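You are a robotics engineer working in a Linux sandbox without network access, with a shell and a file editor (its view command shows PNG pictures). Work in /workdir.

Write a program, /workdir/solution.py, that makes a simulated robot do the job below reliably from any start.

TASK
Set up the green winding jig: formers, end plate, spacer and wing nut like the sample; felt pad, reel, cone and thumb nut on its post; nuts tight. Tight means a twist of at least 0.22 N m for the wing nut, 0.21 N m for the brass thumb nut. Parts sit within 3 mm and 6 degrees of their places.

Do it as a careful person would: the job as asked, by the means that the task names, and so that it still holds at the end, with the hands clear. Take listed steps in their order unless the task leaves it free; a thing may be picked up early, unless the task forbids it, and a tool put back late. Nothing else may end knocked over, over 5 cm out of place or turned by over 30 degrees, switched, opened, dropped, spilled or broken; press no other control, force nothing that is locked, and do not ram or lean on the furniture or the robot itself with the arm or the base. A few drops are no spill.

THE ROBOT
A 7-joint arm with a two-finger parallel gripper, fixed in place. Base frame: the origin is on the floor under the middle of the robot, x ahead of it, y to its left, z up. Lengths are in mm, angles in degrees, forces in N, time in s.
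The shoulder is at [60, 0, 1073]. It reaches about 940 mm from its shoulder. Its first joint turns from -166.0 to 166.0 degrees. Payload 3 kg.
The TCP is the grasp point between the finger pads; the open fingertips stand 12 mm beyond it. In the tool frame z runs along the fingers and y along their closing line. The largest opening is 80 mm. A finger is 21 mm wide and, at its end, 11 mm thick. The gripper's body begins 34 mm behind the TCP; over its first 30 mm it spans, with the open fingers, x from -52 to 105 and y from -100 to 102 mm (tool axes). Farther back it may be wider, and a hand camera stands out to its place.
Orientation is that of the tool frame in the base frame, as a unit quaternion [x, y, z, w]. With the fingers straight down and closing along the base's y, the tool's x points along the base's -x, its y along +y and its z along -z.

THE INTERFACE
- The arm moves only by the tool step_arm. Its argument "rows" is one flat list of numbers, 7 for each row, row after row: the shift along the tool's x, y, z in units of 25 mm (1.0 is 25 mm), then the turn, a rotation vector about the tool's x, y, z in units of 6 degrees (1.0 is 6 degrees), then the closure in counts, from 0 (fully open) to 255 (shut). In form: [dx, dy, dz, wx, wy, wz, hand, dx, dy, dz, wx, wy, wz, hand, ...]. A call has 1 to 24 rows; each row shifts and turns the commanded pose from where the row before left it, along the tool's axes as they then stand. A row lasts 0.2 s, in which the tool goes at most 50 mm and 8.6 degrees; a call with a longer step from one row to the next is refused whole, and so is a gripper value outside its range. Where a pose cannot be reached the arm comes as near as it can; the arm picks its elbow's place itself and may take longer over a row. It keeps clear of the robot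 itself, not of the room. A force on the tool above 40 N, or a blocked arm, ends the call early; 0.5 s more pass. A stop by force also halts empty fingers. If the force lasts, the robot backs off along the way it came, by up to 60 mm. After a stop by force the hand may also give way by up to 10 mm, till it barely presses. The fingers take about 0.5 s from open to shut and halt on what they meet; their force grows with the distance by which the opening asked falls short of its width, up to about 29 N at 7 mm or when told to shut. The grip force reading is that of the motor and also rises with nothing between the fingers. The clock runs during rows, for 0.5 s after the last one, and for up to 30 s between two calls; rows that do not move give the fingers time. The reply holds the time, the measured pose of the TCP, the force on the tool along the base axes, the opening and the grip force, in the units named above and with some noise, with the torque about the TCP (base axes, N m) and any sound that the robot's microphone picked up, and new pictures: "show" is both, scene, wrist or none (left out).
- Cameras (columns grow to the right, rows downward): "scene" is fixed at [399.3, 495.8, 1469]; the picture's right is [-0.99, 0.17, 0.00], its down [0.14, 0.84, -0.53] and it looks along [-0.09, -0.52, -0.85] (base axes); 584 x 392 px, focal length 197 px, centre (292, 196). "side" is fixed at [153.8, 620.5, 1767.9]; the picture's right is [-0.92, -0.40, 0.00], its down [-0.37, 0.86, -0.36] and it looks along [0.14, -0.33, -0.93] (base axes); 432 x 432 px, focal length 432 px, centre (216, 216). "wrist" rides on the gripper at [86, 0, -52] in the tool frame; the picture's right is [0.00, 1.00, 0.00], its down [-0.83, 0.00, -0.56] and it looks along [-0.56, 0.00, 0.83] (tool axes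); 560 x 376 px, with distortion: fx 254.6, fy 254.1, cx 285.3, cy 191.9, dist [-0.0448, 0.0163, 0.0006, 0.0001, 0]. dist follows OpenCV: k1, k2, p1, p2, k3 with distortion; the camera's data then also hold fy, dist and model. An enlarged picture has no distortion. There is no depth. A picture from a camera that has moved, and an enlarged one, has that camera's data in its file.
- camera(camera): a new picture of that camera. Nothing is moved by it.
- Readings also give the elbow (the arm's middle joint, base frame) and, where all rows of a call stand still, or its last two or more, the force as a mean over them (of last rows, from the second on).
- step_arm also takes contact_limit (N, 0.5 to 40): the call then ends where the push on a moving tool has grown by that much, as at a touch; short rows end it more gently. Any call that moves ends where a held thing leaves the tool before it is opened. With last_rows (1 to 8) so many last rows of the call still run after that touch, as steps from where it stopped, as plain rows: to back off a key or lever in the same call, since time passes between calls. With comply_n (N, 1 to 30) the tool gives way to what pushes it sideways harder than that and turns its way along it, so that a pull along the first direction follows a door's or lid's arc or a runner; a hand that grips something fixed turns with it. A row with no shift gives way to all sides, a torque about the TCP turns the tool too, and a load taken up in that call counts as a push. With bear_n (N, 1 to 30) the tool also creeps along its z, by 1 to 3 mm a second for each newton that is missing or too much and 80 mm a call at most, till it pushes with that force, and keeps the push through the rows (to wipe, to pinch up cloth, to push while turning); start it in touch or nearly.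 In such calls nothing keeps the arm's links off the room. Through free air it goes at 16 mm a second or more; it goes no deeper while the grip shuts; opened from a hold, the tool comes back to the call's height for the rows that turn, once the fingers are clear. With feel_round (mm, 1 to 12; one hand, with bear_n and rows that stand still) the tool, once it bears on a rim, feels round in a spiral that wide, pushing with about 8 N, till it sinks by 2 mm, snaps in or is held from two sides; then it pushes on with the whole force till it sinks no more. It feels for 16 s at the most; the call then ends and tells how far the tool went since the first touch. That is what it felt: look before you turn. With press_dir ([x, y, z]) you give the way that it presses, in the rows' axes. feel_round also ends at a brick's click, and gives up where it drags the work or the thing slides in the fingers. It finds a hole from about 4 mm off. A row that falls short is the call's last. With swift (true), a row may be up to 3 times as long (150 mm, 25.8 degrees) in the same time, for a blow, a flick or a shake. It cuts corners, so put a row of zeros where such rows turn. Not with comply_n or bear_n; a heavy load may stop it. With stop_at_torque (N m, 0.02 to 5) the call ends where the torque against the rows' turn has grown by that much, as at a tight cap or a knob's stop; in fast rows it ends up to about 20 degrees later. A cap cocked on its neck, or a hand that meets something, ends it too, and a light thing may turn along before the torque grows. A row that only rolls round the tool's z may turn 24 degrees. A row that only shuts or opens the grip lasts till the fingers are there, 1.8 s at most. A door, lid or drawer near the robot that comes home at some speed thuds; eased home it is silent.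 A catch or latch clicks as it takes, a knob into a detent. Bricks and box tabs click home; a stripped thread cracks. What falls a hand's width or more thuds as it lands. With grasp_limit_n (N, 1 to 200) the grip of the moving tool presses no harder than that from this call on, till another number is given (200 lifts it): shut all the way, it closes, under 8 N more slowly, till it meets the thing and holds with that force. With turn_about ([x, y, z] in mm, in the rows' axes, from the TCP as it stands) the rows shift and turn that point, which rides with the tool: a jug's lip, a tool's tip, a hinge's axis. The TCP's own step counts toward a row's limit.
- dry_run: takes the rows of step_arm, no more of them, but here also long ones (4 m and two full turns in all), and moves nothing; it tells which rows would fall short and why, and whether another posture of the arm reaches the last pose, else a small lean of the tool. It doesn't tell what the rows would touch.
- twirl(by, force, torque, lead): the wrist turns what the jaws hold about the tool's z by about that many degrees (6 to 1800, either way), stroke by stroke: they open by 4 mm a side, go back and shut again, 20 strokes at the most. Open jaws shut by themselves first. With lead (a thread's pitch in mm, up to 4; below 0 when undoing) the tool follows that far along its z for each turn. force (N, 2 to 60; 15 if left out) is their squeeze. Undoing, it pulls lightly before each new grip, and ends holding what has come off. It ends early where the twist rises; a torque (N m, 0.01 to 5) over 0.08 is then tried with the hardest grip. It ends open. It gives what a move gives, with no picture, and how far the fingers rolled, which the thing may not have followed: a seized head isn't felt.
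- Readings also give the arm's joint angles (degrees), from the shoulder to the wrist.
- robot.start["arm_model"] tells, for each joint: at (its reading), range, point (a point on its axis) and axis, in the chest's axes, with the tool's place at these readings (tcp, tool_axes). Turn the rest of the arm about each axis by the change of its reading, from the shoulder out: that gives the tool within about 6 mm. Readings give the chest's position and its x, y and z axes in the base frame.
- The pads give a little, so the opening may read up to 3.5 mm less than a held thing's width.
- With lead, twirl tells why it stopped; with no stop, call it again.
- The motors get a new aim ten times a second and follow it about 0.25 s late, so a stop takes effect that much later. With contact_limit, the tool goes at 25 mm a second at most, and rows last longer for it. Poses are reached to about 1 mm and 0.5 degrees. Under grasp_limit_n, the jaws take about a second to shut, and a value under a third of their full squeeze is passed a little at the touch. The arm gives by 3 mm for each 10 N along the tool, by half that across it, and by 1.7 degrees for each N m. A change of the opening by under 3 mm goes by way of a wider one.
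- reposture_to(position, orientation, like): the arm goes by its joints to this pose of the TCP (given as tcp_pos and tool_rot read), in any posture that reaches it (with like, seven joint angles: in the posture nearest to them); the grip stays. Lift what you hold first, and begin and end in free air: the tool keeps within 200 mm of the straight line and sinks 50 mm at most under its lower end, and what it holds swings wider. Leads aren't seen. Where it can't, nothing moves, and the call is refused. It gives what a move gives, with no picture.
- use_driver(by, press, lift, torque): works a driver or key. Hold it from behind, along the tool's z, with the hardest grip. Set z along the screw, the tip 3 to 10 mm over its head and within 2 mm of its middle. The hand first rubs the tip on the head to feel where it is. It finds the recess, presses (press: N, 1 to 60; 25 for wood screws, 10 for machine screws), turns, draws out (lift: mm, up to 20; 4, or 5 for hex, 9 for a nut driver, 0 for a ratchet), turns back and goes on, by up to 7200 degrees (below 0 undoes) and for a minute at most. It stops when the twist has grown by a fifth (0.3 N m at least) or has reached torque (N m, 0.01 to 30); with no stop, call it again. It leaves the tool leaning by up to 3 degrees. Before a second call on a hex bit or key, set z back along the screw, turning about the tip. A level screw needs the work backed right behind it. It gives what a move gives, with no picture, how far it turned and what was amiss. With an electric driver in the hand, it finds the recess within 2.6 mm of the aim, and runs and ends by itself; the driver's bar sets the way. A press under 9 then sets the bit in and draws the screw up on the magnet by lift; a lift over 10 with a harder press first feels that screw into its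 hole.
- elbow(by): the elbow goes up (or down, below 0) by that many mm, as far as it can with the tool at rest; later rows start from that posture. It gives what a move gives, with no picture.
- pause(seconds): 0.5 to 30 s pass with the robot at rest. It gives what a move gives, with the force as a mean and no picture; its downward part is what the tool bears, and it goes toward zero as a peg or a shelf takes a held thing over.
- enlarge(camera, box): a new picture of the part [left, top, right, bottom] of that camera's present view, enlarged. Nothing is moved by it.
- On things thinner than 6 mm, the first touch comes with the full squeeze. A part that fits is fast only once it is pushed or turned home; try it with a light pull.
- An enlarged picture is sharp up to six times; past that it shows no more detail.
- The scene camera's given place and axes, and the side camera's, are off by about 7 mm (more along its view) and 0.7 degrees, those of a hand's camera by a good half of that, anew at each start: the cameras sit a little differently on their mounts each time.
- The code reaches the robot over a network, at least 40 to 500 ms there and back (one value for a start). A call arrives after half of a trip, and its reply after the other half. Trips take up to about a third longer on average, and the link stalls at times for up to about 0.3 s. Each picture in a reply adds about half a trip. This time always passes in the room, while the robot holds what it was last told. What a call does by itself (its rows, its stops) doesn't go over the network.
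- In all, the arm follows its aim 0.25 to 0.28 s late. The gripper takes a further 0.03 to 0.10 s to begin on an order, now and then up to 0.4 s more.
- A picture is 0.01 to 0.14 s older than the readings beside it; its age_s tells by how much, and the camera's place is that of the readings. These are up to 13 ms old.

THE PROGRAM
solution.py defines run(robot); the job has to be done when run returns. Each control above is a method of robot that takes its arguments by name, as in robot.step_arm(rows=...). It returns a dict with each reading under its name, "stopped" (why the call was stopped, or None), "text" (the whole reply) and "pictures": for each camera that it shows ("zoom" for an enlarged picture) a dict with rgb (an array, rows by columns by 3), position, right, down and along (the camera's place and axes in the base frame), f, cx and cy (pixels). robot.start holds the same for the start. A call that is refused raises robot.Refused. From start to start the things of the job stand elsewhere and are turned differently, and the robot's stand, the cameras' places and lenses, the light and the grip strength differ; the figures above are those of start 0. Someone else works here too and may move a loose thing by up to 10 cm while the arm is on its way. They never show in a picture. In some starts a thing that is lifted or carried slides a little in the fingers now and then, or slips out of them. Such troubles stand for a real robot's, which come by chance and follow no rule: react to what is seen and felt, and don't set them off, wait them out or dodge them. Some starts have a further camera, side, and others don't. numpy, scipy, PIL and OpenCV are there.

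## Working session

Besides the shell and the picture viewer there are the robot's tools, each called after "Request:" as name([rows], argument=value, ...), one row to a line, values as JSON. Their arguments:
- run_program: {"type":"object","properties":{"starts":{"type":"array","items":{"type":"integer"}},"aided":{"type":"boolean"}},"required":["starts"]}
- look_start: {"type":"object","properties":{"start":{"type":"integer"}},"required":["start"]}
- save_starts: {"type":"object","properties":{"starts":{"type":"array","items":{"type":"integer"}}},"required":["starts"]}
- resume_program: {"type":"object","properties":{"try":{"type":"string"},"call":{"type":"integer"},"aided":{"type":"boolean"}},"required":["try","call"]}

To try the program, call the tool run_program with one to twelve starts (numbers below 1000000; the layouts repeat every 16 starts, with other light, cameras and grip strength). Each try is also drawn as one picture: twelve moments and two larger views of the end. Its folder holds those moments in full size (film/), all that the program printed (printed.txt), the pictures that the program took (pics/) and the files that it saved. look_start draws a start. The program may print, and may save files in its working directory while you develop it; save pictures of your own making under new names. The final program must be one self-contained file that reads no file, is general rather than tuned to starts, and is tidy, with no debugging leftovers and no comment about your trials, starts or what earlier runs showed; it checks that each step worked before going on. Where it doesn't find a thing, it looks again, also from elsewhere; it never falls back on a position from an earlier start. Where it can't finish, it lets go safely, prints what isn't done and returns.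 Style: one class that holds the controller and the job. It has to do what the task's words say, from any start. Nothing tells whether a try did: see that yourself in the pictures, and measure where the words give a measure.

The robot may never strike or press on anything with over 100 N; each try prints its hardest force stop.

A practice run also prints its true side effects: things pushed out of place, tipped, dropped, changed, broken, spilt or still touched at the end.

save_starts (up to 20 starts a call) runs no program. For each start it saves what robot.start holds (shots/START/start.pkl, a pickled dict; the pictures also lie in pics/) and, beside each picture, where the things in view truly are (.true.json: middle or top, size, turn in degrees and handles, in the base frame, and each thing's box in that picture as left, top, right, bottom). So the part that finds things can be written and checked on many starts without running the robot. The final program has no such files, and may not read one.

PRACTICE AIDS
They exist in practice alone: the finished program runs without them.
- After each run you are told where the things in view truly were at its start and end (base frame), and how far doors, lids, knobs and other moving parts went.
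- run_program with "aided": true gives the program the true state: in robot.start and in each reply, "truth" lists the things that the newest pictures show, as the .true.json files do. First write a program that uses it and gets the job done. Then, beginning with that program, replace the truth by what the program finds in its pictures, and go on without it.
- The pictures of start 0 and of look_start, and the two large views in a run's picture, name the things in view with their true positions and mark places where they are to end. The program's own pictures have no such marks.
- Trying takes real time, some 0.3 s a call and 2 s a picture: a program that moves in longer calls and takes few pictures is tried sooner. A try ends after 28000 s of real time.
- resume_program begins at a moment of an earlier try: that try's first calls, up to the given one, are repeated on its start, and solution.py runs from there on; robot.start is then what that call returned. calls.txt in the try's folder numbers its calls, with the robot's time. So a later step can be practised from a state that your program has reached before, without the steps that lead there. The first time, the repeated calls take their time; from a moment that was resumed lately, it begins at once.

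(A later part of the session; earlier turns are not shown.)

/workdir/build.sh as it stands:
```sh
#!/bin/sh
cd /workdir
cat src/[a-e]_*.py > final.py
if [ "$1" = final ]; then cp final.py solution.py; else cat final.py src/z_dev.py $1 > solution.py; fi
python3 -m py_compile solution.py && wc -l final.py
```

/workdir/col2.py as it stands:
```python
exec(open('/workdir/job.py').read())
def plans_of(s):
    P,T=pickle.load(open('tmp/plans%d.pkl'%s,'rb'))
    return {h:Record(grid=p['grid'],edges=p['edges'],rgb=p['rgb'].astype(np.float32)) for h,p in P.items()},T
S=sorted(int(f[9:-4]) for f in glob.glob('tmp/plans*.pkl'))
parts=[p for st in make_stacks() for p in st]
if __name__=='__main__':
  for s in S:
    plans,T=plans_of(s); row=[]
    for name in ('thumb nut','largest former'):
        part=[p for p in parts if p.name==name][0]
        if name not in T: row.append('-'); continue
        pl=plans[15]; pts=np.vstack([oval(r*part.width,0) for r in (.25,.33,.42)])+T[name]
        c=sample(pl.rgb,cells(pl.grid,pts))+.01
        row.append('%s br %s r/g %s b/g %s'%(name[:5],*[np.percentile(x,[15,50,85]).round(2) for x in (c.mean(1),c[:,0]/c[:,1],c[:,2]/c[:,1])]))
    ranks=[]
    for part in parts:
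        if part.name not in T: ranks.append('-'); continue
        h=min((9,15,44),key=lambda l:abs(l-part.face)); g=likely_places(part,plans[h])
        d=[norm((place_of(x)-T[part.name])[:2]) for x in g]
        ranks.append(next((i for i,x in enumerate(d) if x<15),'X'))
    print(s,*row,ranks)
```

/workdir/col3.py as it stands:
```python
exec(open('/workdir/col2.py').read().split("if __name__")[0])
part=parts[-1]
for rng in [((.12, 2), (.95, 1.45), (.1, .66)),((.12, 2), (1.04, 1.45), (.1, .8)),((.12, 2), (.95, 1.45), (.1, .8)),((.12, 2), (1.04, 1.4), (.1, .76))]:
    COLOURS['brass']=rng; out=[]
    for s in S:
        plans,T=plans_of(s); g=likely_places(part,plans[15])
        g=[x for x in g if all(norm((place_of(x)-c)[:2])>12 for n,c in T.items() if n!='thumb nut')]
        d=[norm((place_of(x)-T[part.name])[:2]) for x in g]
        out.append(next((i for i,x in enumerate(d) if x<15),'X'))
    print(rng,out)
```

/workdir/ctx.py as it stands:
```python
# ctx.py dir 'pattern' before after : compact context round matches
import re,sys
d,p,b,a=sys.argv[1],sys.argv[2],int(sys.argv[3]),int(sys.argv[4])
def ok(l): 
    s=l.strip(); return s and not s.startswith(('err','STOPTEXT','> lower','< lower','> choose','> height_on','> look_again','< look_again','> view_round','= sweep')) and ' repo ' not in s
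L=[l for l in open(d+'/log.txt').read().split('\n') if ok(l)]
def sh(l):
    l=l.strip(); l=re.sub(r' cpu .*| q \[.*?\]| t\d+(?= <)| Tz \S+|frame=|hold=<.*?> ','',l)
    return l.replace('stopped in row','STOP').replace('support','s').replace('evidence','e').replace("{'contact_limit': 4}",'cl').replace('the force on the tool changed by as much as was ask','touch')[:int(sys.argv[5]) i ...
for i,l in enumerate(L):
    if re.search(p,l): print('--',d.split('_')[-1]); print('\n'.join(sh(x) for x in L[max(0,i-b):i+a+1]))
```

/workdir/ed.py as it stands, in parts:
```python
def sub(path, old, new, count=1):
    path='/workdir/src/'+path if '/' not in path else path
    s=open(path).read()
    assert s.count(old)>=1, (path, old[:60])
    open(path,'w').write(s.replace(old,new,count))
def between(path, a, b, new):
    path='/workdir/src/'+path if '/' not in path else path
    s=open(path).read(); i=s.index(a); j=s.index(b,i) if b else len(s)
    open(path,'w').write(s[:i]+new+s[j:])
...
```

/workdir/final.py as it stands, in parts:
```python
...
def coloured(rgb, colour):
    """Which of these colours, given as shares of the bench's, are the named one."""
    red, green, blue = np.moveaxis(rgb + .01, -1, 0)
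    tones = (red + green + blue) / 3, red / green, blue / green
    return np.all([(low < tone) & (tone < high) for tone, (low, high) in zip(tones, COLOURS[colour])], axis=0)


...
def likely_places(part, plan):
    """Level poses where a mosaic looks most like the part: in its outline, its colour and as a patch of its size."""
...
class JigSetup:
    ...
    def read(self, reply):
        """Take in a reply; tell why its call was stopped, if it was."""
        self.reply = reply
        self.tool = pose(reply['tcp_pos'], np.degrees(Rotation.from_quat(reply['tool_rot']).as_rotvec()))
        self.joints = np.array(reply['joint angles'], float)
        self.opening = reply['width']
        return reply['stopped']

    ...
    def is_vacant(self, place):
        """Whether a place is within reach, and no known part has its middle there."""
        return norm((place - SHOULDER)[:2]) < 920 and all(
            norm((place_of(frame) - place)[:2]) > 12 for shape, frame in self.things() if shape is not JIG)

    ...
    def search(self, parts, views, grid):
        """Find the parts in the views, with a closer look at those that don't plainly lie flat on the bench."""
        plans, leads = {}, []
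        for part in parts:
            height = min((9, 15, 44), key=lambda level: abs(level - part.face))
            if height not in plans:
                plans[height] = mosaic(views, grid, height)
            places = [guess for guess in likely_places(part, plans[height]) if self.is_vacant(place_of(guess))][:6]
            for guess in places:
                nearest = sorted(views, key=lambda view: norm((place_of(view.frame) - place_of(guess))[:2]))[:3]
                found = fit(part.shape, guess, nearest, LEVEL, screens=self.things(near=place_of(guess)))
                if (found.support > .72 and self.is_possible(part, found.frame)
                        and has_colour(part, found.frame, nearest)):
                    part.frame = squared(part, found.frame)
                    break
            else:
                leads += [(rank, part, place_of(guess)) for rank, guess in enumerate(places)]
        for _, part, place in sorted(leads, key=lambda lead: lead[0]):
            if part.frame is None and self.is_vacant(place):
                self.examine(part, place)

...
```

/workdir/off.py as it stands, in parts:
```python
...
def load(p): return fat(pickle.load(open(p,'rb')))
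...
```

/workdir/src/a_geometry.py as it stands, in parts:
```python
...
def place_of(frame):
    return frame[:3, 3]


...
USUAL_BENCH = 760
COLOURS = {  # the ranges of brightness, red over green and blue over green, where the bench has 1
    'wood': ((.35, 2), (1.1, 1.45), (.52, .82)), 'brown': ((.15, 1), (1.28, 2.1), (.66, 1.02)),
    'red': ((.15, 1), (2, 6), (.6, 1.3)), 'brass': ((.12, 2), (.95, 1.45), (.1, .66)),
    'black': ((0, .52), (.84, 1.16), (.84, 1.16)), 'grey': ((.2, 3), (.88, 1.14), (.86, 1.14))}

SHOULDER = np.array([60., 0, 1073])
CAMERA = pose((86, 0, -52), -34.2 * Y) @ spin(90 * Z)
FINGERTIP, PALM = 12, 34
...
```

```bash
cd /workdir && sed -i 's/^for rng in .*/for rng in [((.12, 2), (.95, 1.45), (.1, b)) for b in (.62,.64,.69,.72,.75)]+[((.12, 2), (.95, 1.6), (.1, b)) for b in (.66,.72,.8)]:/' col3.py && python3 col3.py
```

```text
((0.12, 2), (0.95, 1.45), (0.1, 0.62)) [0, 0, 0, 0, 0, 0, 0, 0, 0, 0, 0, 0, 0, 0, 0, 0, 0, 0, 0, 0, 0, 0, 0, 0]
((0.12, 2), (0.95, 1.45), (0.1, 0.64)) [0, 0, 0, 0, 0, 0, 0, 0, 0, 0, 0, 0, 0, 0, 0, 0, 0, 0, 0, 0, 1, 0, 0, 0]
((0.12, 2), (0.95, 1.45), (0.1, 0.69)) [0, 0, 8, 0, 0, 0, 0, 0, 0, 0, 0, 0, 8, 0, 0, 0, 0, 0, 0, 0, 7, 0, 0, 0]
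((0.12, 2), (0.95, 1.45), (0.1, 0.72)) [2, 0, 'X', 0, 0, 0, 0, 0, 1, 0, 0, 0, 7, 0, 0, 0, 0, 0, 0, 0, 0, 0, 0, 0]
((0.12, 2), (0.95, 1.45), (0.1, 0.75)) [2, 0, 'X', 0, 0, 0, 0, 0, 1, 0, 0, 0, 7, 0, 0, 0, 0, 0, 0, 0, 0, 0, 0, 0]
((0.12, 2), (0.95, 1.6), (0.1, 0.66)) [0, 0, 1, 0, 0, 0, 0, 0, 0, 0, 0, 0, 0, 0, 0, 0, 0, 0, 0, 0, 5, 0, 0, 0]
((0.12, 2), (0.95, 1.6), (0.1, 0.72)) [1, 0, 8, 0, 0, 0, 0, 0, 2, 0, 0, 0, 6, 0, 0, 0, 0, 0, 0, 0, 0, 0, 0, 0]
((0.12, 2), (0.95, 1.6), (0.1, 0.8)) [0, 0, 5, 0, 0, 0, 0, 0, 1, 0, 0, 0, 4, 0, 0, 0, 0, 0, 0, 0, 0, 0, 0, 0]
```

```bash
cd /workdir && cat > tmp/e60.py <<'EOF'
from ed import *
between(A, "COLOURS = {", "\nSHOULDER = ", '''COLOURS = [  # the ranges of brightness, red over green and blue over green, where the bench has 1
    ('wood', (.35, 2), (1.1, 1.45), (.52, .82)), ('brown', (.15, 1), (1.28, 2.1), (.66, 1.02)),
    ('brass', (.12, 2), (.95, 1.5), (.1, .62)), ('brass', (.6, 2), (1.06, 1.19), (.62, .78)),
    ('black', (0, .52), (.84, 1.16), (.84, 1.16)), ('grey', (.2, 3), (.88, 1.14), (.86, 1.14)),
    ('red', (.15, 1), (2, 6), (.6, 1.3))]
''')
sub(B, '''    return np.all([(low < tone) & (tone < high) for tone, (low, high) in zip(tones, COLOURS[colour])], axis=0)
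''', '''    return np.any([np.all([(low < tone) & (tone < high) for tone, (low, high) in zip(tones, ranges)], axis=0)
                   for name, *ranges in COLOURS if name == colour], axis=0)
''')
sub(D, "if self.is_vacant(place_of(guess))][:6]\n            for guess in places:", "if self.is_vacant(place_of(guess))]\n            for guess in places[:12]:")
sub(D, "for rank, guess in enumerate(places)]", "for rank, guess in enumerate(places[:6])]")
EOF
cat ed.py; PYTHONPATH=. python3 tmp/e60.py; grep -n -A7 '^COLOURS' src/a_geometry.py
cat > col3.py <<'EOF'
exec(open('/workdir/col2.py').read().split("if __name__")[0])
part=parts[-1]
for rng in [((.6, 2), (1.06, 1.19), (.62, .78)),((.6, 2), (1.08, 1.17), (.62, .74)),((.6, 2), (1.06, 1.17), (.62, .72))]:
    COLOURS[3]=('brass',*rng); out=[]
    for s in S:
        plans,T=plans_of(s); g=likely_places(part,plans[15])
        g=[x for x in g if all(norm((place_of(x)-c)[:2])>12 for n,c in T.items() if n!='thumb nut')]
        d=[norm((place_of(x)-T[part.name])[:2]) for x in g]
        out.append(next((i for i,x in enumerate(d) if x<15),'X'))
    print(rng,out)
EOF
python3 col3.py
```

```text
def sub(path, old, new, count=1):
    path='/workdir/src/'+path if '/' not in path else path
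    s=open(path).read()
    assert s.count(old)>=1, (path, old[:60])
    open(path,'w').write(s.replace(old,new,count))
def between(path, a, b, new):
    path='/workdir/src/'+path if '/' not in path else path
    s=open(path).read(); i=s.index(a); j=s.index(b,i) if b else len(s)
    open(path,'w').write(s[:i]+new+s[j:])
A,B,C,D,E,Z='a_geometry.py b_pictures.py c_arm.py d_find.py e_handle.py z_dev.py'.split()
289:COLOURS = [  # the ranges of brightness, red over green and blue over green, where the bench has 1
290-    ('wood', (.35, 2), (1.1, 1.45), (.52, .82)), ('brown', (.15, 1), (1.28, 2.1), (.66, 1.02)),
291-    ('brass', (.12, 2), (.95, 1.5), (.1, .62)), ('brass', (.6, 2), (1.06, 1.19), (.62, .78)),
292-    ('black', (0, .52), (.84, 1.16), (.84, 1.16)), ('grey', (.2, 3), (.88, 1.14), (.86, 1.14)),
293-    ('red', (.15, 1), (2, 6), (.6, 1.3))]
294-
295-SHOULDER = np.array([60., 0, 1073])
296-CAMERA = pose((86, 0, -52), -34.2 * Y) @ spin(90 * Z)
((0.6, 2), (1.06, 1.19), (0.62, 0.78)) [0, 0, 0, 0, 0, 0, 0, 0, 0, 0, 0, 0, 0, 0, 0, 0, 0, 0, 0, 0, 0, 0, 0, 0]
((0.6, 2), (1.08, 1.17), (0.62, 0.74)) [0, 0, 0, 0, 0, 0, 0, 0, 0, 0, 0, 0, 0, 0, 0, 0, 0, 0, 0, 0, 0, 0, 0, 0]
((0.6, 2), (1.06, 1.17), (0.62, 0.72)) [0, 0, 0, 0, 0, 0, 0, 0, 0, 0, 0, 0, 0, 0, 0, 0, 0, 0, 0, 0, 0, 0, 0, 0]
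```

```bash
cd /workdir && ./build.sh && awk 'length>120' final.py
```

```text
1450 final.py
```

Request:
run_program(starts=[128,129,130,131,132,133,134,135,136,137])

```text
start 128: the program ran to its end; ended at 775 s after 459 calls; force stops 0; side effects: none; picture: runs/047_start128/film.png
truly, at the start (base frame, mm): largest former middle [484.0, 265.0, 767.0], turned -32.0 degrees; large former middle [326.0, 416.0, 767.0], turned 106.0 degrees; small former middle [557.0, 146.0, 767.0], turned -103.0 degrees; smallest former middle [395.0, 324.0, 767.0], turned -39.0 degrees; end plate middle [372.0, 531.0, 765.0], turned -139.0 degrees; aluminium spacer middle [472.0, 511.0, 768.0], turned -56.0 degrees; red felt pad middle [550.0, 366.0, 764.0], turned -57.0 degrees; copper reel middle [602.0, 320.0, 782.0], turned -45.0 degrees; black cone middle [243.0, 615.0, 770.0], turned -157.0 degrees; wing nut middle [447.0, 445.0, 768.0], turned 58.0 degrees; brass thumb nut middle [230.0, 446.0, 773.0], turned 8.0 degrees
truly, at the end (base frame, mm): largest former middle [161.0, 602.0, 819.0], turned -45.0 degrees; large former middle [161.0, 602.0, 834.0], turned 135.0 degrees; small former middle [162.0, 602.0, 849.0], turned -45.0 degrees; smallest former middle [161.0, 602.0, 864.0], turned -45.0 degrees; end plate middle [161.0, 602.0, 877.0], turned -45.0 degrees; aluminium spacer middle [162.0, 602.0, 890.0], turned -24.0 degrees; red felt pad middle [246.0, 518.0, 784.0], turned 60.0 degrees; copper reel middle [246.0, 517.0, 810.0], turned 140.0 degrees; black cone middle [246.0, 517.0, 834.0], turned 161.0 degrees; wing nut middle [161.0, 602.0, 906.0], turned 137.0 degrees; brass thumb nut middle [246.0, 518.0, 849.0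], turned -10.0 degrees; cone holder middle [85.0, 679.0, 768.0], turned 45.0 degrees; plastic tub middle [502.0, 700.0, 803.0], turned 135.0 degrees; parts tray middle [318.0, 813.0, 772.0], turned 135.0 degrees; sample former set middle [53.0, 781.0, 823.0], turned -45.0 degrees
The jig is set up and both nuts are tight.

start 129: the program ran to its end; ended at 802 s after 484 calls; force stops 0; side effects: none; picture: runs/047_start129/film.png
truly, at the start (base frame, mm): largest former middle [677.0, 255.0, 767.0], turned 21.0 degrees; large former middle [523.0, 203.0, 767.0], turned 152.0 degrees; small former middle [863.0, 11.0, 767.0], turned -29.0 degrees; smallest former middle [643.0, 92.0, 767.0], turned -144.0 degrees; end plate middle [561.0, 391.0, 765.0], turned 55.0 degrees; aluminium spacer middle [715.0, 36.0, 768.0], turned -93.0 degrees; red felt pad middle [774.0, -64.0, 764.0], turned -4.0 degrees; copper reel middle [729.0, 142.0, 782.0], turned -55.0 degrees; black cone middle [489.0, 461.0, 768.0], turned 13.0 degrees; wing nut middle [555.0, 306.0, 768.0], turned 103.0 degrees; brass thumb nut middle [408.0, 540.0, 767.0], turned 96.0 degrees
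truly, at the end (base frame, mm): largest former middle [373.0, 390.0, 819.0], turned 135.0 degrees; large former middle [373.0, 390.0, 834.0], turned 135.0 degrees; small former middle [373.0, 390.0, 849.0], turned -45.0 degrees; smallest former middle [373.0, 390.0, 864.0], turned -45.0 degrees; end plate middle [373.0, 390.0, 877.0], turned 135.0 degrees; aluminium spacer middle [373.0, 390.0, 890.0], turned -42.0 degrees; red felt pad middle [458.0, 306.0, 784.0], turned 45.0 degrees; copper reel middle [459.0, 305.0, 810.0], turned 155.0 degrees; black cone middle [459.0, 305.0, 834.0], turned -36.0 degrees; wing nut middle [373.0, 390.0, 906.0], turned 143.0 degrees; brass thumb nut middle [458.0, 305.0, 849.0], turned 79.0 degrees; cone holder middle [340.0, 506.0, 768.0], turned 37.0 degrees; plastic tub middle [714.0, 488.0, 803.0], turned 135.0 degrees; parts tray middle [530.0, 601.0, 772.0], turned 135.0 degrees; sample former set middle [265.0, 569.0, 823.0], turned -45.0 degrees
The jig is set up and both nuts are tight.

start 130: the program ran to its end; ended at 945 s after 484 calls; force stops 0; side effects: none; picture: runs/047_start130/film.png
truly, at the start (base frame, mm): largest former middle [701.0, -307.0, 767.0], turned -93.0 degrees; large former middle [825.0, -70.0, 767.0], turned -59.0 degrees; small former middle [691.0, -468.0, 767.0], turned 180.0 degrees; smallest former middle [689.0, -166.0, 767.0], turned 83.0 degrees; end plate middle [807.0, 100.0, 765.0], turned -162.0 degrees; aluminium spacer middle [697.0, -98.0, 768.0], turned 125.0 degrees; red felt pad middle [773.0, -495.0, 764.0], turned -141.0 degrees; copper reel middle [791.0, -415.0, 782.0], turned -82.0 degrees; black cone middle [844.0, 62.0, 773.0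], turned 53.0 degrees; wing nut middle [798.0, -222.0, 768.0], turned 49.0 degrees; brass thumb nut middle [768.0, 186.0, 767.0], turned -114.0 degrees; cone holder middle [690.0, 220.0, 768.0], turned 0.0 degrees
truly, at the end (base frame, mm): largest former middle [690.0, 112.0, 819.0], turned -90.0 degrees; large former middle [690.0, 112.0, 834.0], turned -90.0 degrees; small former middle [690.0, 112.0, 849.0], turned -90.0 degrees; smallest former middle [690.0, 112.0, 864.0], turned 90.0 degrees; end plate middle [690.0, 112.0, 877.0], turned -90.0 degrees; aluminium spacer middle [690.0, 112.0, 889.0], turned 140.0 degrees; red felt pad middle [689.0, -8.0, 784.0], turned 17.0 degrees; copper reel middle [690.0, -9.0, 810.0], turned 57.0 degrees; black cone middle [690.0, -8.0, 834.0], turned -49.0 degrees; wing nut middle [690.0, 112.0, 906.0], turned 47.0 degrees; brass thumb nut middle [690.0, -8.0, 849.0], turned -61.0 degrees; cone holder middle [690.0, 220.0, 768.0], turned 0.0 degrees; plastic tub middle [1000.0, -60.0, 803.0], turned 90.0 degrees; parts tray middle [951.0, 150.0, 772.0], turned 90.0 degrees; sample former set middle [740.0, 315.0, 823.0], turned -90.0 degrees
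The jig is set up and both nuts are tight.

start 131: the program ran to its end; ended at 807 s after 485 calls; force stops 0; side effects: none; picture: runs/047_start131/film.png
truly, at the start (base frame, mm): largest former middle [727.0, 157.0, 767.0], turned -50.0 degrees; large former middle [581.0, 302.0, 767.0], turned -44.0 degrees; small former middle [806.0, 57.0, 767.0], turned 125.0 degrees; smallest former middle [687.0, 251.0, 767.0], turned -31.0 degrees; end plate middle [646.0, 437.0, 765.0], turned 63.0 degrees; aluminium spacer middle [742.0, 352.0, 768.0], turned -94.0 degrees; red felt pad middle [797.0, 231.0, 764.0], turned -55.0 degrees; copper reel middle [871.0, 158.0, 782.0], turned -55.0 degrees; black cone middle [315.0, 477.0, 768.0], turned -154.0 degrees; wing nut middle [541.0, 499.0, 768.0], turned 135.0 degrees; brass thumb nut middle [560.0, 390.0, 767.0], turned -43.0 degrees
truly, at the end (base frame, mm): largest former middle [409.0, 496.0, 819.0], turned -45.0 degrees; large former middle [409.0, 496.0, 834.0], turned -45.0 degrees; small former middle [409.0, 496.0, 849.0], turned 135.0 degrees; smallest former middle [409.0, 497.0, 864.0], turned -45.0 degrees; end plate middle [409.0, 496.0, 877.0], turned 135.0 degrees; aluminium spacer middle [409.0, 496.0, 889.0], turned -69.0 degrees; red felt pad middle [493.0, 412.0, 784.0], turned 58.0 degrees; copper reel middle [494.0, 411.0, 810.0], turned 128.0 degrees; black cone middle [494.0, 411.0, 834.0], turned 33.0 degrees; wing nut middle [409.0, 496.0, 906.0], turned -101.0 degrees; brass thumb nut middle [494.0, 412.0, 849.0], turned -70.0 degrees; cone holder middle [332.0, 573.0, 768.0], turned 45.0 degrees; plastic tub middle [750.0, 594.0, 803.0], turned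 135.0 degrees; parts tray middle [566.0, 707.0, 772.0], turned 135.0 degrees; sample former set middle [301.0, 675.0, 823.0], turned -45.0 degrees
The jig is set up and both nuts are tight.

start 132: the program ran to its end; ended at 810 s after 466 calls; force stops 0; side effects: none; picture: runs/047_start132/film.png
truly, at the start (base frame, mm): largest former middle [301.0, 535.0, 767.0], turned 57.0 degrees; large former middle [200.0, 454.0, 767.0], turned -116.0 degrees; small former middle [366.0, 240.0, 767.0], turned -55.0 degrees; smallest former middle [287.0, 330.0, 767.0], turned -54.0 degrees; end plate middle [394.0, 429.0, 765.0], turned -46.0 degrees; aluminium spacer middle [122.0, 390.0, 768.0], turned 160.0 degrees; red felt pad middle [486.0, 261.0, 764.0], turned 5.0 degrees; copper reel middle [455.0, 152.0, 782.0], turned 114.0 degrees; black cone middle [43.0, 686.0, 768.0], turned 64.0 degrees; wing nut middle [215.0, 609.0, 768.0], turned 125.0 degrees; brass thumb nut middle [149.0, 479.0, 775.0], turned -114.0 degrees; oil can middle [562.0, 364.0, 853.0], turned 155.0 degrees; rewound fan stator middle [566.0, 566.0, 837.0], turned -155.0 degrees; plastic tub middle [361.0, 700.0, 803.0], turned 135.0 degrees; rewound fan bottom cover middle [566.0, 566.0, 778.0], turned -155.0 degrees
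truly, at the end (base frame, mm): largest former middle [20.0, 603.0, 819.0], turned 135.0 degrees; large former middle [20.0, 602.0, 834.0], turned -45.0 degrees; small former middle [20.0, 603.0, 849.0], turned -45.0 degrees; smallest former middle [20.0, 603.0, 864.0], turned -45.0 degrees; end plate middle [20.0, 602.0, 877.0], turned -45.0 degrees; aluminium spacer middle [20.0, 603.0, 889.0], turned 172.0 degrees; red felt pad middle [105.0, 517.0, 784.0], turned 102.0 degrees; copper reel middle [105.0, 517.0, 810.0], turned 174.0 degrees; black cone middle [105.0, 518.0, 834.0], turned 59.0 degrees; wing nut middle [20.0, 602.0, 906.0], turned 146.0 degrees; brass thumb nut middle [105.0, 518.0, 849.0], turned 20.0 degrees; cone holder middle [-57.0, 679.0, 768.0], turned 45.0 degrees; plastic tub middle [361.0, 700.0, 803.0], turned 135.0 degrees; parts tray middle [177.0, 813.0, 772.0], turned 135.0 degrees; sample former set middle [-88.0, 781.0, 823.0], turned -45.0 degrees
The jig is set up and both nuts are tight.

start 133: the program ran to its end; ended at 680 s after 421 calls; force stops 0; side effects: none; picture: runs/047_start133/film.png
truly, at the start (base frame, mm): largest former middle [580.0, 119.0, 767.0], turned -44.0 degrees; large former middle [381.0, 220.0, 767.0], turned -84.0 degrees; small former middle [628.0, -7.0, 767.0], turned -16.0 degrees; smallest former middle [487.0, 154.0, 767.0], turned -51.0 degrees; end plate middle [548.0, 325.0, 765.0], turned 67.0 degrees; aluminium spacer middle [390.0, 440.0, 768.0], turned -66.0 degrees; red felt pad middle [745.0, 35.0, 764.0], turned -80.0 degrees; copper reel middle [620.0, 237.0, 782.0], turned -132.0 degrees; black cone middle [330.0, 491.0, 768.0], turned -37.0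 degrees; wing nut middle [381.0, 528.0, 768.0], turned 49.0 degrees; brass thumb nut middle [460.0, 366.0, 767.0], turned 74.0 degrees; cone holder middle [191.0, 502.0, 768.0], turned 45.0 degrees; plastic tub middle [608.0, 523.0, 803.0], turned 135.0 degrees
truly, at the end (base frame, mm): largest former middle [267.0, 426.0, 819.0], turned -45.0 degrees; large former middle [267.0, 426.0, 834.0], turned -45.0 degrees; small former middle [267.0, 425.0, 849.0], turned 135.0 degrees; smallest former middle [267.0, 426.0, 864.0], turned -45.0 degrees; end plate middle [267.0, 426.0, 876.0], turned 135.0 degrees; aluminium spacer middle [268.0, 426.0, 889.0], turned -52.0 degrees; red felt pad middle [353.0, 341.0, 784.0], turned -28.0 degrees; copper reel middle [352.0, 340.0, 810.0], turned 28.0 degrees; black cone middle [352.0, 341.0, 834.0], turned 54.0 degrees; wing nut middle [267.0, 426.0, 906.0], turned -89.0 degrees; brass thumb nut middle [352.0, 341.0, 849.0], turned 76.0 degrees; cone holder middle [191.0, 502.0, 768.0], turned 45.0 degrees; plastic tub middle [608.0, 523.0, 803.0], turned 135.0 degrees; parts tray middle [424.0, 636.0, 772.0], turned 135.0 degrees; sample former set middle [159.0, 605.0, 823.0], turned -45.0 degrees
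The jig is set up and both nuts are tight.

start 134: the program ran to its end; ended at 693 s after 408 calls; force stops 0; side effects: none; picture: runs/047_start134/film.png
truly, at the start (base frame, mm): largest former middle [586.0, 184.0, 767.0], turned -48.0 degrees; large former middle [408.0, 293.0, 767.0], turned -41.0 degrees; small former middle [660.0, 94.0, 767.0], turned 170.0 degrees; smallest former middle [553.0, 299.0, 767.0], turned -34.0 degrees; end plate middle [507.0, 374.0, 765.0], turned 116.0 degrees; aluminium spacer middle [493.0, 214.0, 768.0], turned 109.0 degrees; red felt pad middle [659.0, 256.0, 764.0], turned -46.0 degrees; copper reel middle [709.0, 214.0, 782.0], turned -45.0 degrees; black cone middle [396.0, 520.0, 768.0], turned -62.0 degrees; wing nut middle [454.0, 477.0, 768.0], turned -158.0 degrees; brass thumb nut middle [330.0, 533.0, 767.0], turned 27.0 degrees; cone holder middle [191.0, 573.0, 768.0], turned 45.0 degrees; sample former set middle [159.0, 675.0, 823.0], turned -45.0 degrees
truly, at the end (base frame, mm): largest former middle [268.0, 496.0, 819.0], turned -45.0 degrees; large former middle [267.0, 496.0, 834.0], turned -45.0 degrees; small former middle [267.0, 496.0, 849.0], turned -45.0 degrees; smallest former middle [268.0, 496.0, 864.0], turned -45.0 degrees; end plate middle [267.0, 496.0, 877.0], turned 135.0 degrees; aluminium spacer middle [268.0, 496.0, 890.0], turned 145.0 degrees; red felt pad middle [352.0, 412.0, 784.0], turned 91.0 degrees; copper reel middle [352.0, 411.0, 810.0], turned 34.0 degrees; black cone middle [352.0, 411.0, 834.0], turned -97.0 degrees; wing nut middle [267.0, 496.0, 906.0], turned 144.0 degrees; brass thumb nut middle [352.0, 412.0, 849.0],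 turned 159.0 degrees; cone holder middle [191.0, 573.0, 768.0], turned 45.0 degrees; plastic tub middle [608.0, 594.0, 803.0], turned 135.0 degrees; parts tray middle [424.0, 707.0, 772.0], turned 135.0 degrees; sample former set middle [159.0, 675.0, 823.0], turned -45.0 degrees
The jig is set up and both nuts are tight.

start 135: the program ran to its end; ended at 811 s after 454 calls; force stops 0; side effects: none; picture: runs/047_start135/film.png
truly, at the start (base frame, mm): largest former middle [181.0, -638.0, 767.0], turned -128.0 degrees; large former middle [367.0, -426.0, 767.0], turned -96.0 degrees; small former middle [98.0, -708.0, 767.0], turned 70.0 degrees; smallest former middle [237.0, -538.0, 767.0], turned 132.0 degrees; end plate middle [553.0, -447.0, 765.0], turned 57.0 degrees; aluminium spacer middle [288.0, -613.0, 768.0], turned 13.0 degrees; red felt pad middle [392.0, -631.0, 764.0], turned -63.0 degrees; copper reel middle [202.0, -770.0, 782.0], turned -140.0 degrees; black cone middle [447.0, -526.0, 768.0], turned 74.0 degrees; wing nut middle [337.0, -678.0, 768.0], turned -3.0 degrees; brass thumb nut middle [571.0, -363.0, 767.0], turned 144.0 degrees; cone holder middle [608.0, -226.0, 768.0], turned -45.0 degrees
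truly, at the end (base frame, mm): largest former middle [532.0, -303.0, 819.0], turned -135.0 degrees; large former middle [532.0, -303.0, 834.0], turned -135.0 degrees; small former middle [532.0, -303.0, 849.0], turned 45.0 degrees; smallest former middle [532.0, -303.0, 864.0], turned -136.0 degrees; end plate middle [531.0, -303.0, 877.0], turned 45.0 degrees; aluminium spacer middle [531.0, -302.0, 890.0], turned 55.0 degrees; red felt pad middle [447.0, -388.0, 784.0], turned -13.0 degrees; copper reel middle [447.0, -388.0, 810.0], turned -91.0 degrees; black cone middle [447.0, -387.0, 834.0], turned 85.0 degrees; wing nut middle [532.0, -303.0, 906.0], turned 31.0 degrees; brass thumb nut middle [447.0, -388.0, 849.0], turned -128.0 degrees; cone holder middle [608.0, -226.0, 768.0], turned -45.0 degrees; plastic tub middle [629.0, -644.0, 803.0], turned 45.0 degrees; parts tray middle [742.0, -460.0, 772.0], turned 45.0 degrees; sample former set middle [711.0, -195.0, 823.0], turned -135.0 degrees
The jig is set up and both nuts are tight.

start 136: the program ran to its end; ended at 716 s after 396 calls; force stops 0; side effects: none; picture: runs/047_start136/film.png
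truly, at the start (base frame, mm): largest former middle [647.0, 184.0, 767.0], turned -48.0 degrees; large former middle [506.0, 325.0, 767.0], turned -58.0 degrees; small former middle [733.0, 39.0, 767.0], turned 46.0 degrees; smallest former middle [581.0, 256.0, 767.0], turned -45.0 degrees; end plate middle [631.0, 388.0, 765.0], turned 41.0 degrees; aluminium spacer middle [694.0, 118.0, 768.0], turned 163.0 degrees; red felt pad middle [690.0, 299.0, 764.0], turned -39.0 degrees; copper reel middle [784.0, 171.0, 782.0], turned 19.0 degrees; black cone middle [495.0, 532.0, 768.0], turned -54.0 degrees; wing nut middle [538.0, 189.0, 768.0], turned -79.0 degrees; brass thumb nut middle [540.0, 489.0, 767.0], turned 35.0 degrees
truly, at the end (base frame, mm): largest former middle [338.0, 496.0, 819.0], turned -45.0 degrees; large former middle [338.0, 497.0, 834.0], turned -45.0 degrees; small former middle [338.0, 496.0, 849.0], turned 135.0 degrees; smallest former middle [338.0, 497.0, 864.0], turned -45.0 degrees; end plate middle [338.0, 497.0, 877.0], turned 135.0 degrees; aluminium spacer middle [338.0, 496.0, 889.0], turned -143.0 degrees; red felt pad middle [423.0, 412.0, 784.0], turned 122.0 degrees; copper reel middle [423.0, 411.0, 810.0], turned 80.0 degrees; black cone middle [423.0, 412.0, 834.0], turned 23.0 degrees; wing nut middle [338.0, 496.0, 906.0], turned -67.0 degrees; brass thumb nut middle [423.0, 412.0, 849.0], turned 145.0 degrees; cone holder middle [262.0, 573.0, 768.0], turned 45.0 degrees; plastic tub middle [679.0, 594.0, 803.0], turned 135.0 degrees; parts tray middle [495.0, 707.0, 772.0], turned 135.0 degrees; sample former set middle [230.0, 675.0, 823.0], turned -45.0 degrees
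The jig is set up and both nuts are tight.

start 137: the program ran to its end; ended at 818 s after 474 calls; force stops 0; side effects: none; picture: runs/047_start137/film.png
truly, at the start (base frame, mm): largest former middle [745.0, 142.0, 767.0], turned -45.0 degrees; large former middle [567.0, 245.0, 767.0], turned -123.0 degrees; small former middle [828.0, 40.0, 767.0], turned -5.0 degrees; smallest former middle [694.0, 289.0, 767.0], turned -59.0 degrees; end plate middle [587.0, 499.0, 765.0], turned -137.0 degrees; aluminium spacer middle [519.0, 541.0, 768.0], turned -152.0 degrees; red felt pad middle [837.0, 286.0, 764.0], turned 97.0 degrees; copper reel middle [629.0, 373.0, 782.0], turned 145.0 degrees; black cone middle [469.0, 594.0, 768.0], turned 177.0 degrees; wing nut middle [874.0, 145.0, 768.0], turned 172.0 degrees; brass thumb nut middle [415.0, 396.0, 770.0], turned -114.0 degrees; sample former set middle [336.0, 640.0, 823.0], turned -45.0 degrees; cone holder middle [368.0, 537.0, 768.0], turned 45.0 degrees
truly, at the end (base frame, mm): largest former middle [444.0, 461.0, 819.0], turned -45.0 degrees; large former middle [444.0, 461.0, 834.0], turned -45.0 degrees; small former middle [444.0, 461.0, 849.0], turned -45.0 degrees; smallest former middle [444.0, 461.0, 864.0], turned -45.0 degrees; end plate middle [444.0, 461.0, 877.0], turned -45.0 degrees; aluminium spacer middle [444.0, 461.0, 890.0], turned -152.0 degrees; red felt pad middle [529.0, 375.0, 784.0], turned -120.0 degrees; copper reel middle [529.0, 376.0, 810.0], turned 144.0 degrees; black cone middle [529.0, 376.0, 834.0], turned -151.0 degrees; wing nut middle [444.0, 461.0, 906.0], turned -78.0 degrees; brass thumb nut middle [529.0, 376.0, 849.0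], turned 139.0 degrees; cone holder middle [368.0, 537.0, 768.0], turned 45.0 degrees; plastic tub middle [785.0, 559.0, 803.0], turned 135.0 degrees; parts tray middle [601.0, 672.0, 772.0], turned 135.0 degrees; sample former set middle [336.0, 640.0, 823.0], turned -45.0 degrees
The jig is set up and both nuts are tight.
```

```bash
cd /workdir; python3 sm.py runs/047_start*; cat tw.py | head -20; python3 -c "
import json
t=json.load(open('shots/3/pics/000_scene.true.json')); print(t.keys()); print(t['things'][0]); print([ (k,v) for k,v in t.items() if k!='things'])"
```

```text
start128 survey x x |clear p(thumbnut) x set_down p(cone) x set_down |largeforme p f |largeforme p f |smallforme p |smallforme p |endplate p f |space p |wingnut p run_down |feltpad p f |reel PICKFAIL find p |cone p f |thumbnut p run_down ||T wingnut |wingnut |wingnut ||T thumbnut |thumbnut |thumbnut END real 1096 cpu 49
start129 survey x |clear |largeforme p DROP put_on_pin-FAIL find p f |largeforme p f |smallforme p x set_down p DROP put_on_pin-FAIL find p |smallforme p |endplate p f |space p |wingnut p x set_down p f run_down |feltpad p f |reel p DROP put_on_pin-FAIL find p |cone p |thumbnut p run_down ||T wingnut |wingnut |wingnut ||T thumbnut |thumbnut |thumbnut END real 1108 cpu 50
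start130 survey x x x |clear p(cone) x set_down p(thumbnut) x set_down p(endplate) x set_down |largeforme p |largeforme p |smallforme p f |smallforme p |endplate p |space p f |wingnut p run_down |feltpad p x set_down p |reel p x set_down p |cone p |thumbnut p run_down ||T wingnut |wingnut |wingnut ||T thumbnut |thumbnut |thumbnut END real 1348 cpu 136
start131 survey |clear |largeforme PICKFAIL find p |largeforme p |smallforme p |smallforme p f |endplate p f |space p f |wingnut p x set_down p run_down |feltpad p f |reel p x set_down p |cone p x set_down p |thumbnut p x set_down p run_down ||T wingnut |wingnut |wingnut ||T thumbnut |thumbnut |thumbnut END real 1168 cpu 59
start132 survey x x |clear p(thumbnut) x set_down p(cone) x set_down |largeforme p f |largeforme p f |smallforme p |smallforme p |endplate p |space p f |wingnut p run_down |feltpad PICKFAIL find p f |reel p |cone p f |thumbnut p f run_down ||T wingnut |wingnut |wingnut ||T thumbnut |thumbnut |thumbnut END real 1245 cpu 55
start133 survey |clear PICKFAIL(wingnut) find p(cone) x set_down |largeforme p |largeforme p |smallforme p f |smallforme p |endplate p |space p |wingnut p run_down |feltpad p |reel p |cone p |thumbnut p run_down ||T wingnut |wingnut |wingnut ||T thumbnut |thumbnut |thumbnut END real 1007 cpu 50
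start134 survey |clear p(thumbnut) x set_down |largeforme p |largeforme p f |smallforme p |smallforme p |endplate p |space p |wingnut p f run_down |feltpad p f |reel p |cone p |thumbnut p f run_down ||T wingnut |wingnut |wingnut ||T thumbnut |thumbnut |thumbnut END real 972 cpu 42
start135 survey |clear p(thumbnut) x set_down |largeforme p f |largeforme p f |smallforme p f |smallforme p f |endplate p measure_hold-FAIL put_on_pin-FAIL x set_down p f |space p |wingnut p x set_down p run_down |feltpad p f |reel p |cone p |thumbnut p run_down ||T wingnut |wingnut |wingnut ||T thumbnut |thumbnut |thumbnut END real 1195 cpu 43
start136 survey |clear |largeforme p |largeforme p |smallforme p |smallforme PICKFAIL find p f |endplate p |space p |wingnut p run_down |feltpad p |reel p |cone p f |thumbnut p f run_down ||T wingnut |wingnut |wingnut ||T thumbnut |thumbnut |thumbnut END real 993 cpu 34
start137 survey x x |clear p(thumbnut) x set_down p(cone) x set_down |largeforme p f |largeforme p |smallforme p |smallforme p |endplate p |space p |wingnut p x set_down p run_down |feltpad p x set_down p |reel p |cone p |thumbnut p run_down ||T wingnut |wingnut |wingnut ||T thumbnut |thumbnut |thumbnut END real 1175 cpu 60
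import re,sys
for d in sys.argv[1:]:
    L=open(d+'/log.txt').read().split('\n'); on=False
    for l in L:
        if '> twist_tight' in l: on=True; tw=[]; name=l.split('twist_tight')[1].strip(); ws=[]
        elif '< twist_tight' in l: on=False; print(d[-8:],name[:5],'grip',g,'res',l.split()[2],' '.join(tw))
        elif on and ' step 4 ' in l: m=re.search(r'Tz (\S+) w (\S+) (\S+)',l); tw.append('%d'%round(100*float(m[1]))); g=m[3]
dict_keys(['time_s', 'things'])
{'name': 'largest former', 'centre': [727.0, 157.0, 767.0], 'size': [76.0, 116.0, 15.0], 'yaw': -50.0, 'tilt': 0, 'foot_top_z': [760.0, 775.0], 'box': [330, 214, 348, 231]}
[('time_s', 0.0)]
```

View /workdir/runs/047_start130/film.png

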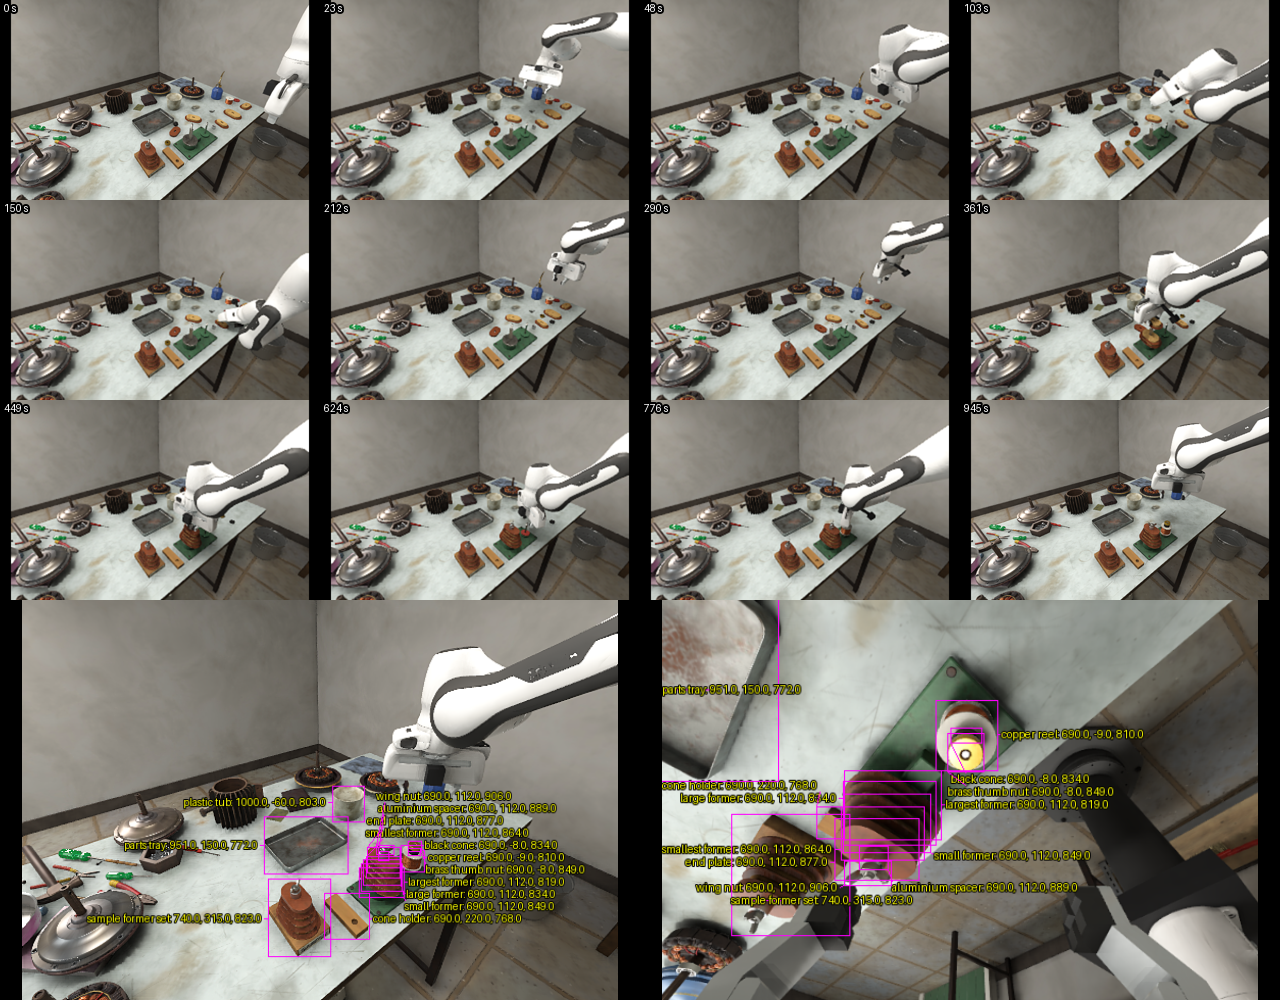

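```bash
cd /workdir && python3 ctx.py runs/047_start133 '> twist_tight' 0 8 200 | head -40; python3 ctx.py runs/047_start135 '< measure_hold False' 14 3 200
```

```text
-- start133
> twist_tight wing nut
#372 step 1  <266.5 425.7 911.5 y3.0 t0.2> F [-0.3, 0.5, 0.3] w 48.6 0.1
#373 step 1  <266.5 425.7 911.5 y3.0 t0.2> F [0.1, 0.5, -0.5] w 48.6 0.0
#374 step 1  <266.5 425.7 911.5 y3.0 t0.2> F [-0.5, 0.7, -0.2] w 14.3 27.2
#375 step 24 {'stop_at_torque': 0.374} <266.8 425.7 911.3 y-48.4 t0.1> F [1.3, 2.0, 0.0] w 14.6 27.5
#376 step 22 {'stop_at_torque': 0.374} <267.0 425.7 911.2 y-96.0 t0.2> F [3.3, -0.2, 0.0] w 15.1 27.1
#377 step 1  <267.0 425.7 911.2 y-97.1 t0.2> F [-0.3, 0.4, -0.5] w 47.9 0.1
#378 step 1  <267.0 425.7 911.2 y-97.1 t0.2> F [0.2, -0.4, 0.3] w 47.9 0.1
#379 step 1  <267.0 425.7 911.2 y-96.2 t0.2> F [-0.3, -0.4, 0.4] w 15.2 27.5
-- start133
> twist_tight thumb nut
#403 step 1  <351.8 341.0 860.2 y-49.9 t0.2> F [-0.3, -0.2, -0.1] w 42.0 0.0
#404 step 4  <351.4 341.1 860.0 y21.4 t0.2> F [0.1, 0.0, -0.1] w 42.0 0.0
#405 step 1  <351.7 340.6 860.1 y21.3 t0.2> F [0.7, -1.7, 0.5] w 28.6 26.5
#406 step 24 {'stop_at_torque': 0.357} <351.5 341.0 860.1 y-30.3 t0.2> F [0.3, 0.0, 0.5] w 28.0 26.9
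#407 step 22 {'stop_at_torque': 0.357} <352.1 341.3 860.2 y-78.7 t0.3> F [-0.4, 0.6, -0.1] w 28.7 27.2
#408 step 1  <352.0 341.3 860.2 y-78.7 t0.3> F [-0.1, -0.2, -0.2] w 41.2 0.0
#409 step 5  <352.4 340.9 860.1 y21.8 t0.3> F [0.3, -0.3, 0.5] w 41.2 0.0
#410 step 1  <352.4 340.9 860.0 y21.6 t0.1> F [3.3, -1.1, 0.4] w 28.4 26.9
-- start135
> carry <522.7 -292.3 928.2 y135.0 t0.0> array
> route [546.2, -435.4, 773.4] [522.7, -292.3, 928.2] 40.37
< route [[546.2, -435.4, 773.4], [522.7, -292.3, 928.2]]
#149 step 10  <523.8 -291.3 948.2 y135.1 t0.3> F [-0.5, -0.4, -0.3] w 45.9 24.9
< carry True
> measure_hold
= fit [view42] {<-20.1 -4.3 -13.3 y0.0 t0.0> s=0.42 e=17.15}
= fit [view42] {<-13.4 -0.6 -13.3 y0.0 t0.0> s=0.15 e=-46.93}
= fit [view42] {<-17.9 -4.3 -12.3 y0.0 t0.0> s=0.44 e=23.03}
= fit [view42] {<-9.3 -1.7 -10.0 y-0.0 t0.0> s=0.25 e=-23.52}
= fit [view42] {<-17.3 -4.0 -11.8 y0.8 t1.4> s=0.49 e=34.28}
= fit [view42] {<-22.7 0.3 -9.1 y-0.2 t21.0> s=0.38 e=6.55}
= fit [view42] {<-25.1 -1.7 -6.1 y-0.9 t40.2> s=0.34 e=-1.85}
= fit [view42] {<-20.7 -0.3 -17.8 y0.8 t6.1> s=0.40 e=13.21}
< measure_hold False
< put_on_pin False
> set_down
> landing array array
```

```bash
cd /workdir && cat > tw.py <<'EOF'
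import re,sys
for d in sys.argv[1:]:
    L=open(d+'/log.txt').read().split('\n'); on=False; out=[]
    for l in L:
        if '> twist_tight' in l: on=True; tw=[]; name=l.split('twist_tight')[1].strip()
        elif '< twist_tight' in l: on=False; out.append('%s grip %s %s %s'%(name[:5],g,l.split()[2],' '.join(tw)))
        elif on and 'stop_at_torque' in l and l.strip()[0]=='#':
            m=re.search(r"torque': (\S+)}.*Tz (\S+) w (\S+) (\S+)",l); tw.append('%d%s'%(round(100*float(m[2])),'!(%.2f)'%float(m[1]) if 'torque' in l.split(' q ')[1] else '')); g=m[4]
    print(d[-8:],' | '.join(out))
EOF
python3 tw.py runs/047* runs/041* runs/040*
```

```text
start128 wing  grip 43.7 True 21 43 0!(0.37) | thumb grip 43.5 True -2!(0.36)
start129 wing  grip 23.8 True 14!(0.37) | thumb grip 24.2 True -1!(0.36)
start130 wing  grip 31.3 True 23 54 8!(0.37) | thumb grip 30.8 True 1!(0.36)
start131 wing  grip 21.1 True 31 51 19!(0.37) | thumb grip 21.1 True 22 -6 24 5 -6!(0.25)
start132 wing  grip 25.2 True 27 14!(0.37) | thumb grip 25.2 True 17 1 28 5 -3!(0.25)
start133 wing  grip 27.2 True 25 51 20!(0.37) | thumb grip 26.8 True 33 13 27 12 -3!(0.25)
start134 wing  grip 25.3 True 11!(0.37) | thumb grip 24.7 True -10!(0.36)
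start135 wing  grip 25.0 True 23 7!(0.37) | thumb grip 24.9 True -8!(0.36)
start136 wing  grip 34.5 True 22 29 0!(0.37) | thumb grip 37.8 True -10!(0.36)
start137 wing  grip 41.5 True 16 27 10!(0.37) | thumb grip 42.2 True -23!(0.36)
start116 wing  grip 44.2 True 14 47 -2!(0.37) | thumb grip 44.9 True -6!(0.36)
start117 wing  grip 26.3 True 35 58 30!(0.37) | thumb grip 24.3 True -2!(0.36)
start119 wing  grip 37.0 True 23 33 12!(0.37) | thumb grip 37.2 True -8!(0.36)
start120 wing  grip 32.8 True 27 47 21!(0.37) | thumb grip 31.6 True -12!(0.36)
start121 wing  grip 19.9 True 23 42 29!(0.37) | thumb grip 20.1 True -3 19 10 19 -5!(0.25)
start124 thumb grip 32.7 True -3!(0.36)
start126 wing  grip 32.3 True 21 44 5!(0.37) | thumb grip 31.5 True -14!(0.36)
start127 wing  grip 36.9 True 28 45 32!(0.37) | thumb grip 36.3 True 3!(0.36)
start112 wing  grip 23.7 True 9!(0.37) | thumb grip 24.2 True 4!(0.36)
start113 wing  grip 29.5 True 24 58 26!(0.37) | thumb grip 29.2 True -5!(0.36)
start114 wing  grip 39.8 True -5!(0.37) | thumb grip 39.8 True -26!(0.36)
start115 wing  grip 24.1 True 26 59 23!(0.37) | thumb grip 24.4 False 36 2 28 10 14 14 | thumb grip 24.1 True 2!(0.36)
start118 wing  grip 38.3 True 18 33 2!(0.37) | thumb grip 37.7 True -5!(0.36)
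start122 wing  grip 23.4 True 39 50 27!(0.37) | thumb grip 23.9 True -7!(0.36)
start123 wing  grip 22.0 True 29 54 43!(0.37) | thumb grip 22.1 True -4!(0.36)
start125 wing  grip 36.0 True 32 51 19!(0.37) | thumb grip 35.6 True -5!(0.36)
```

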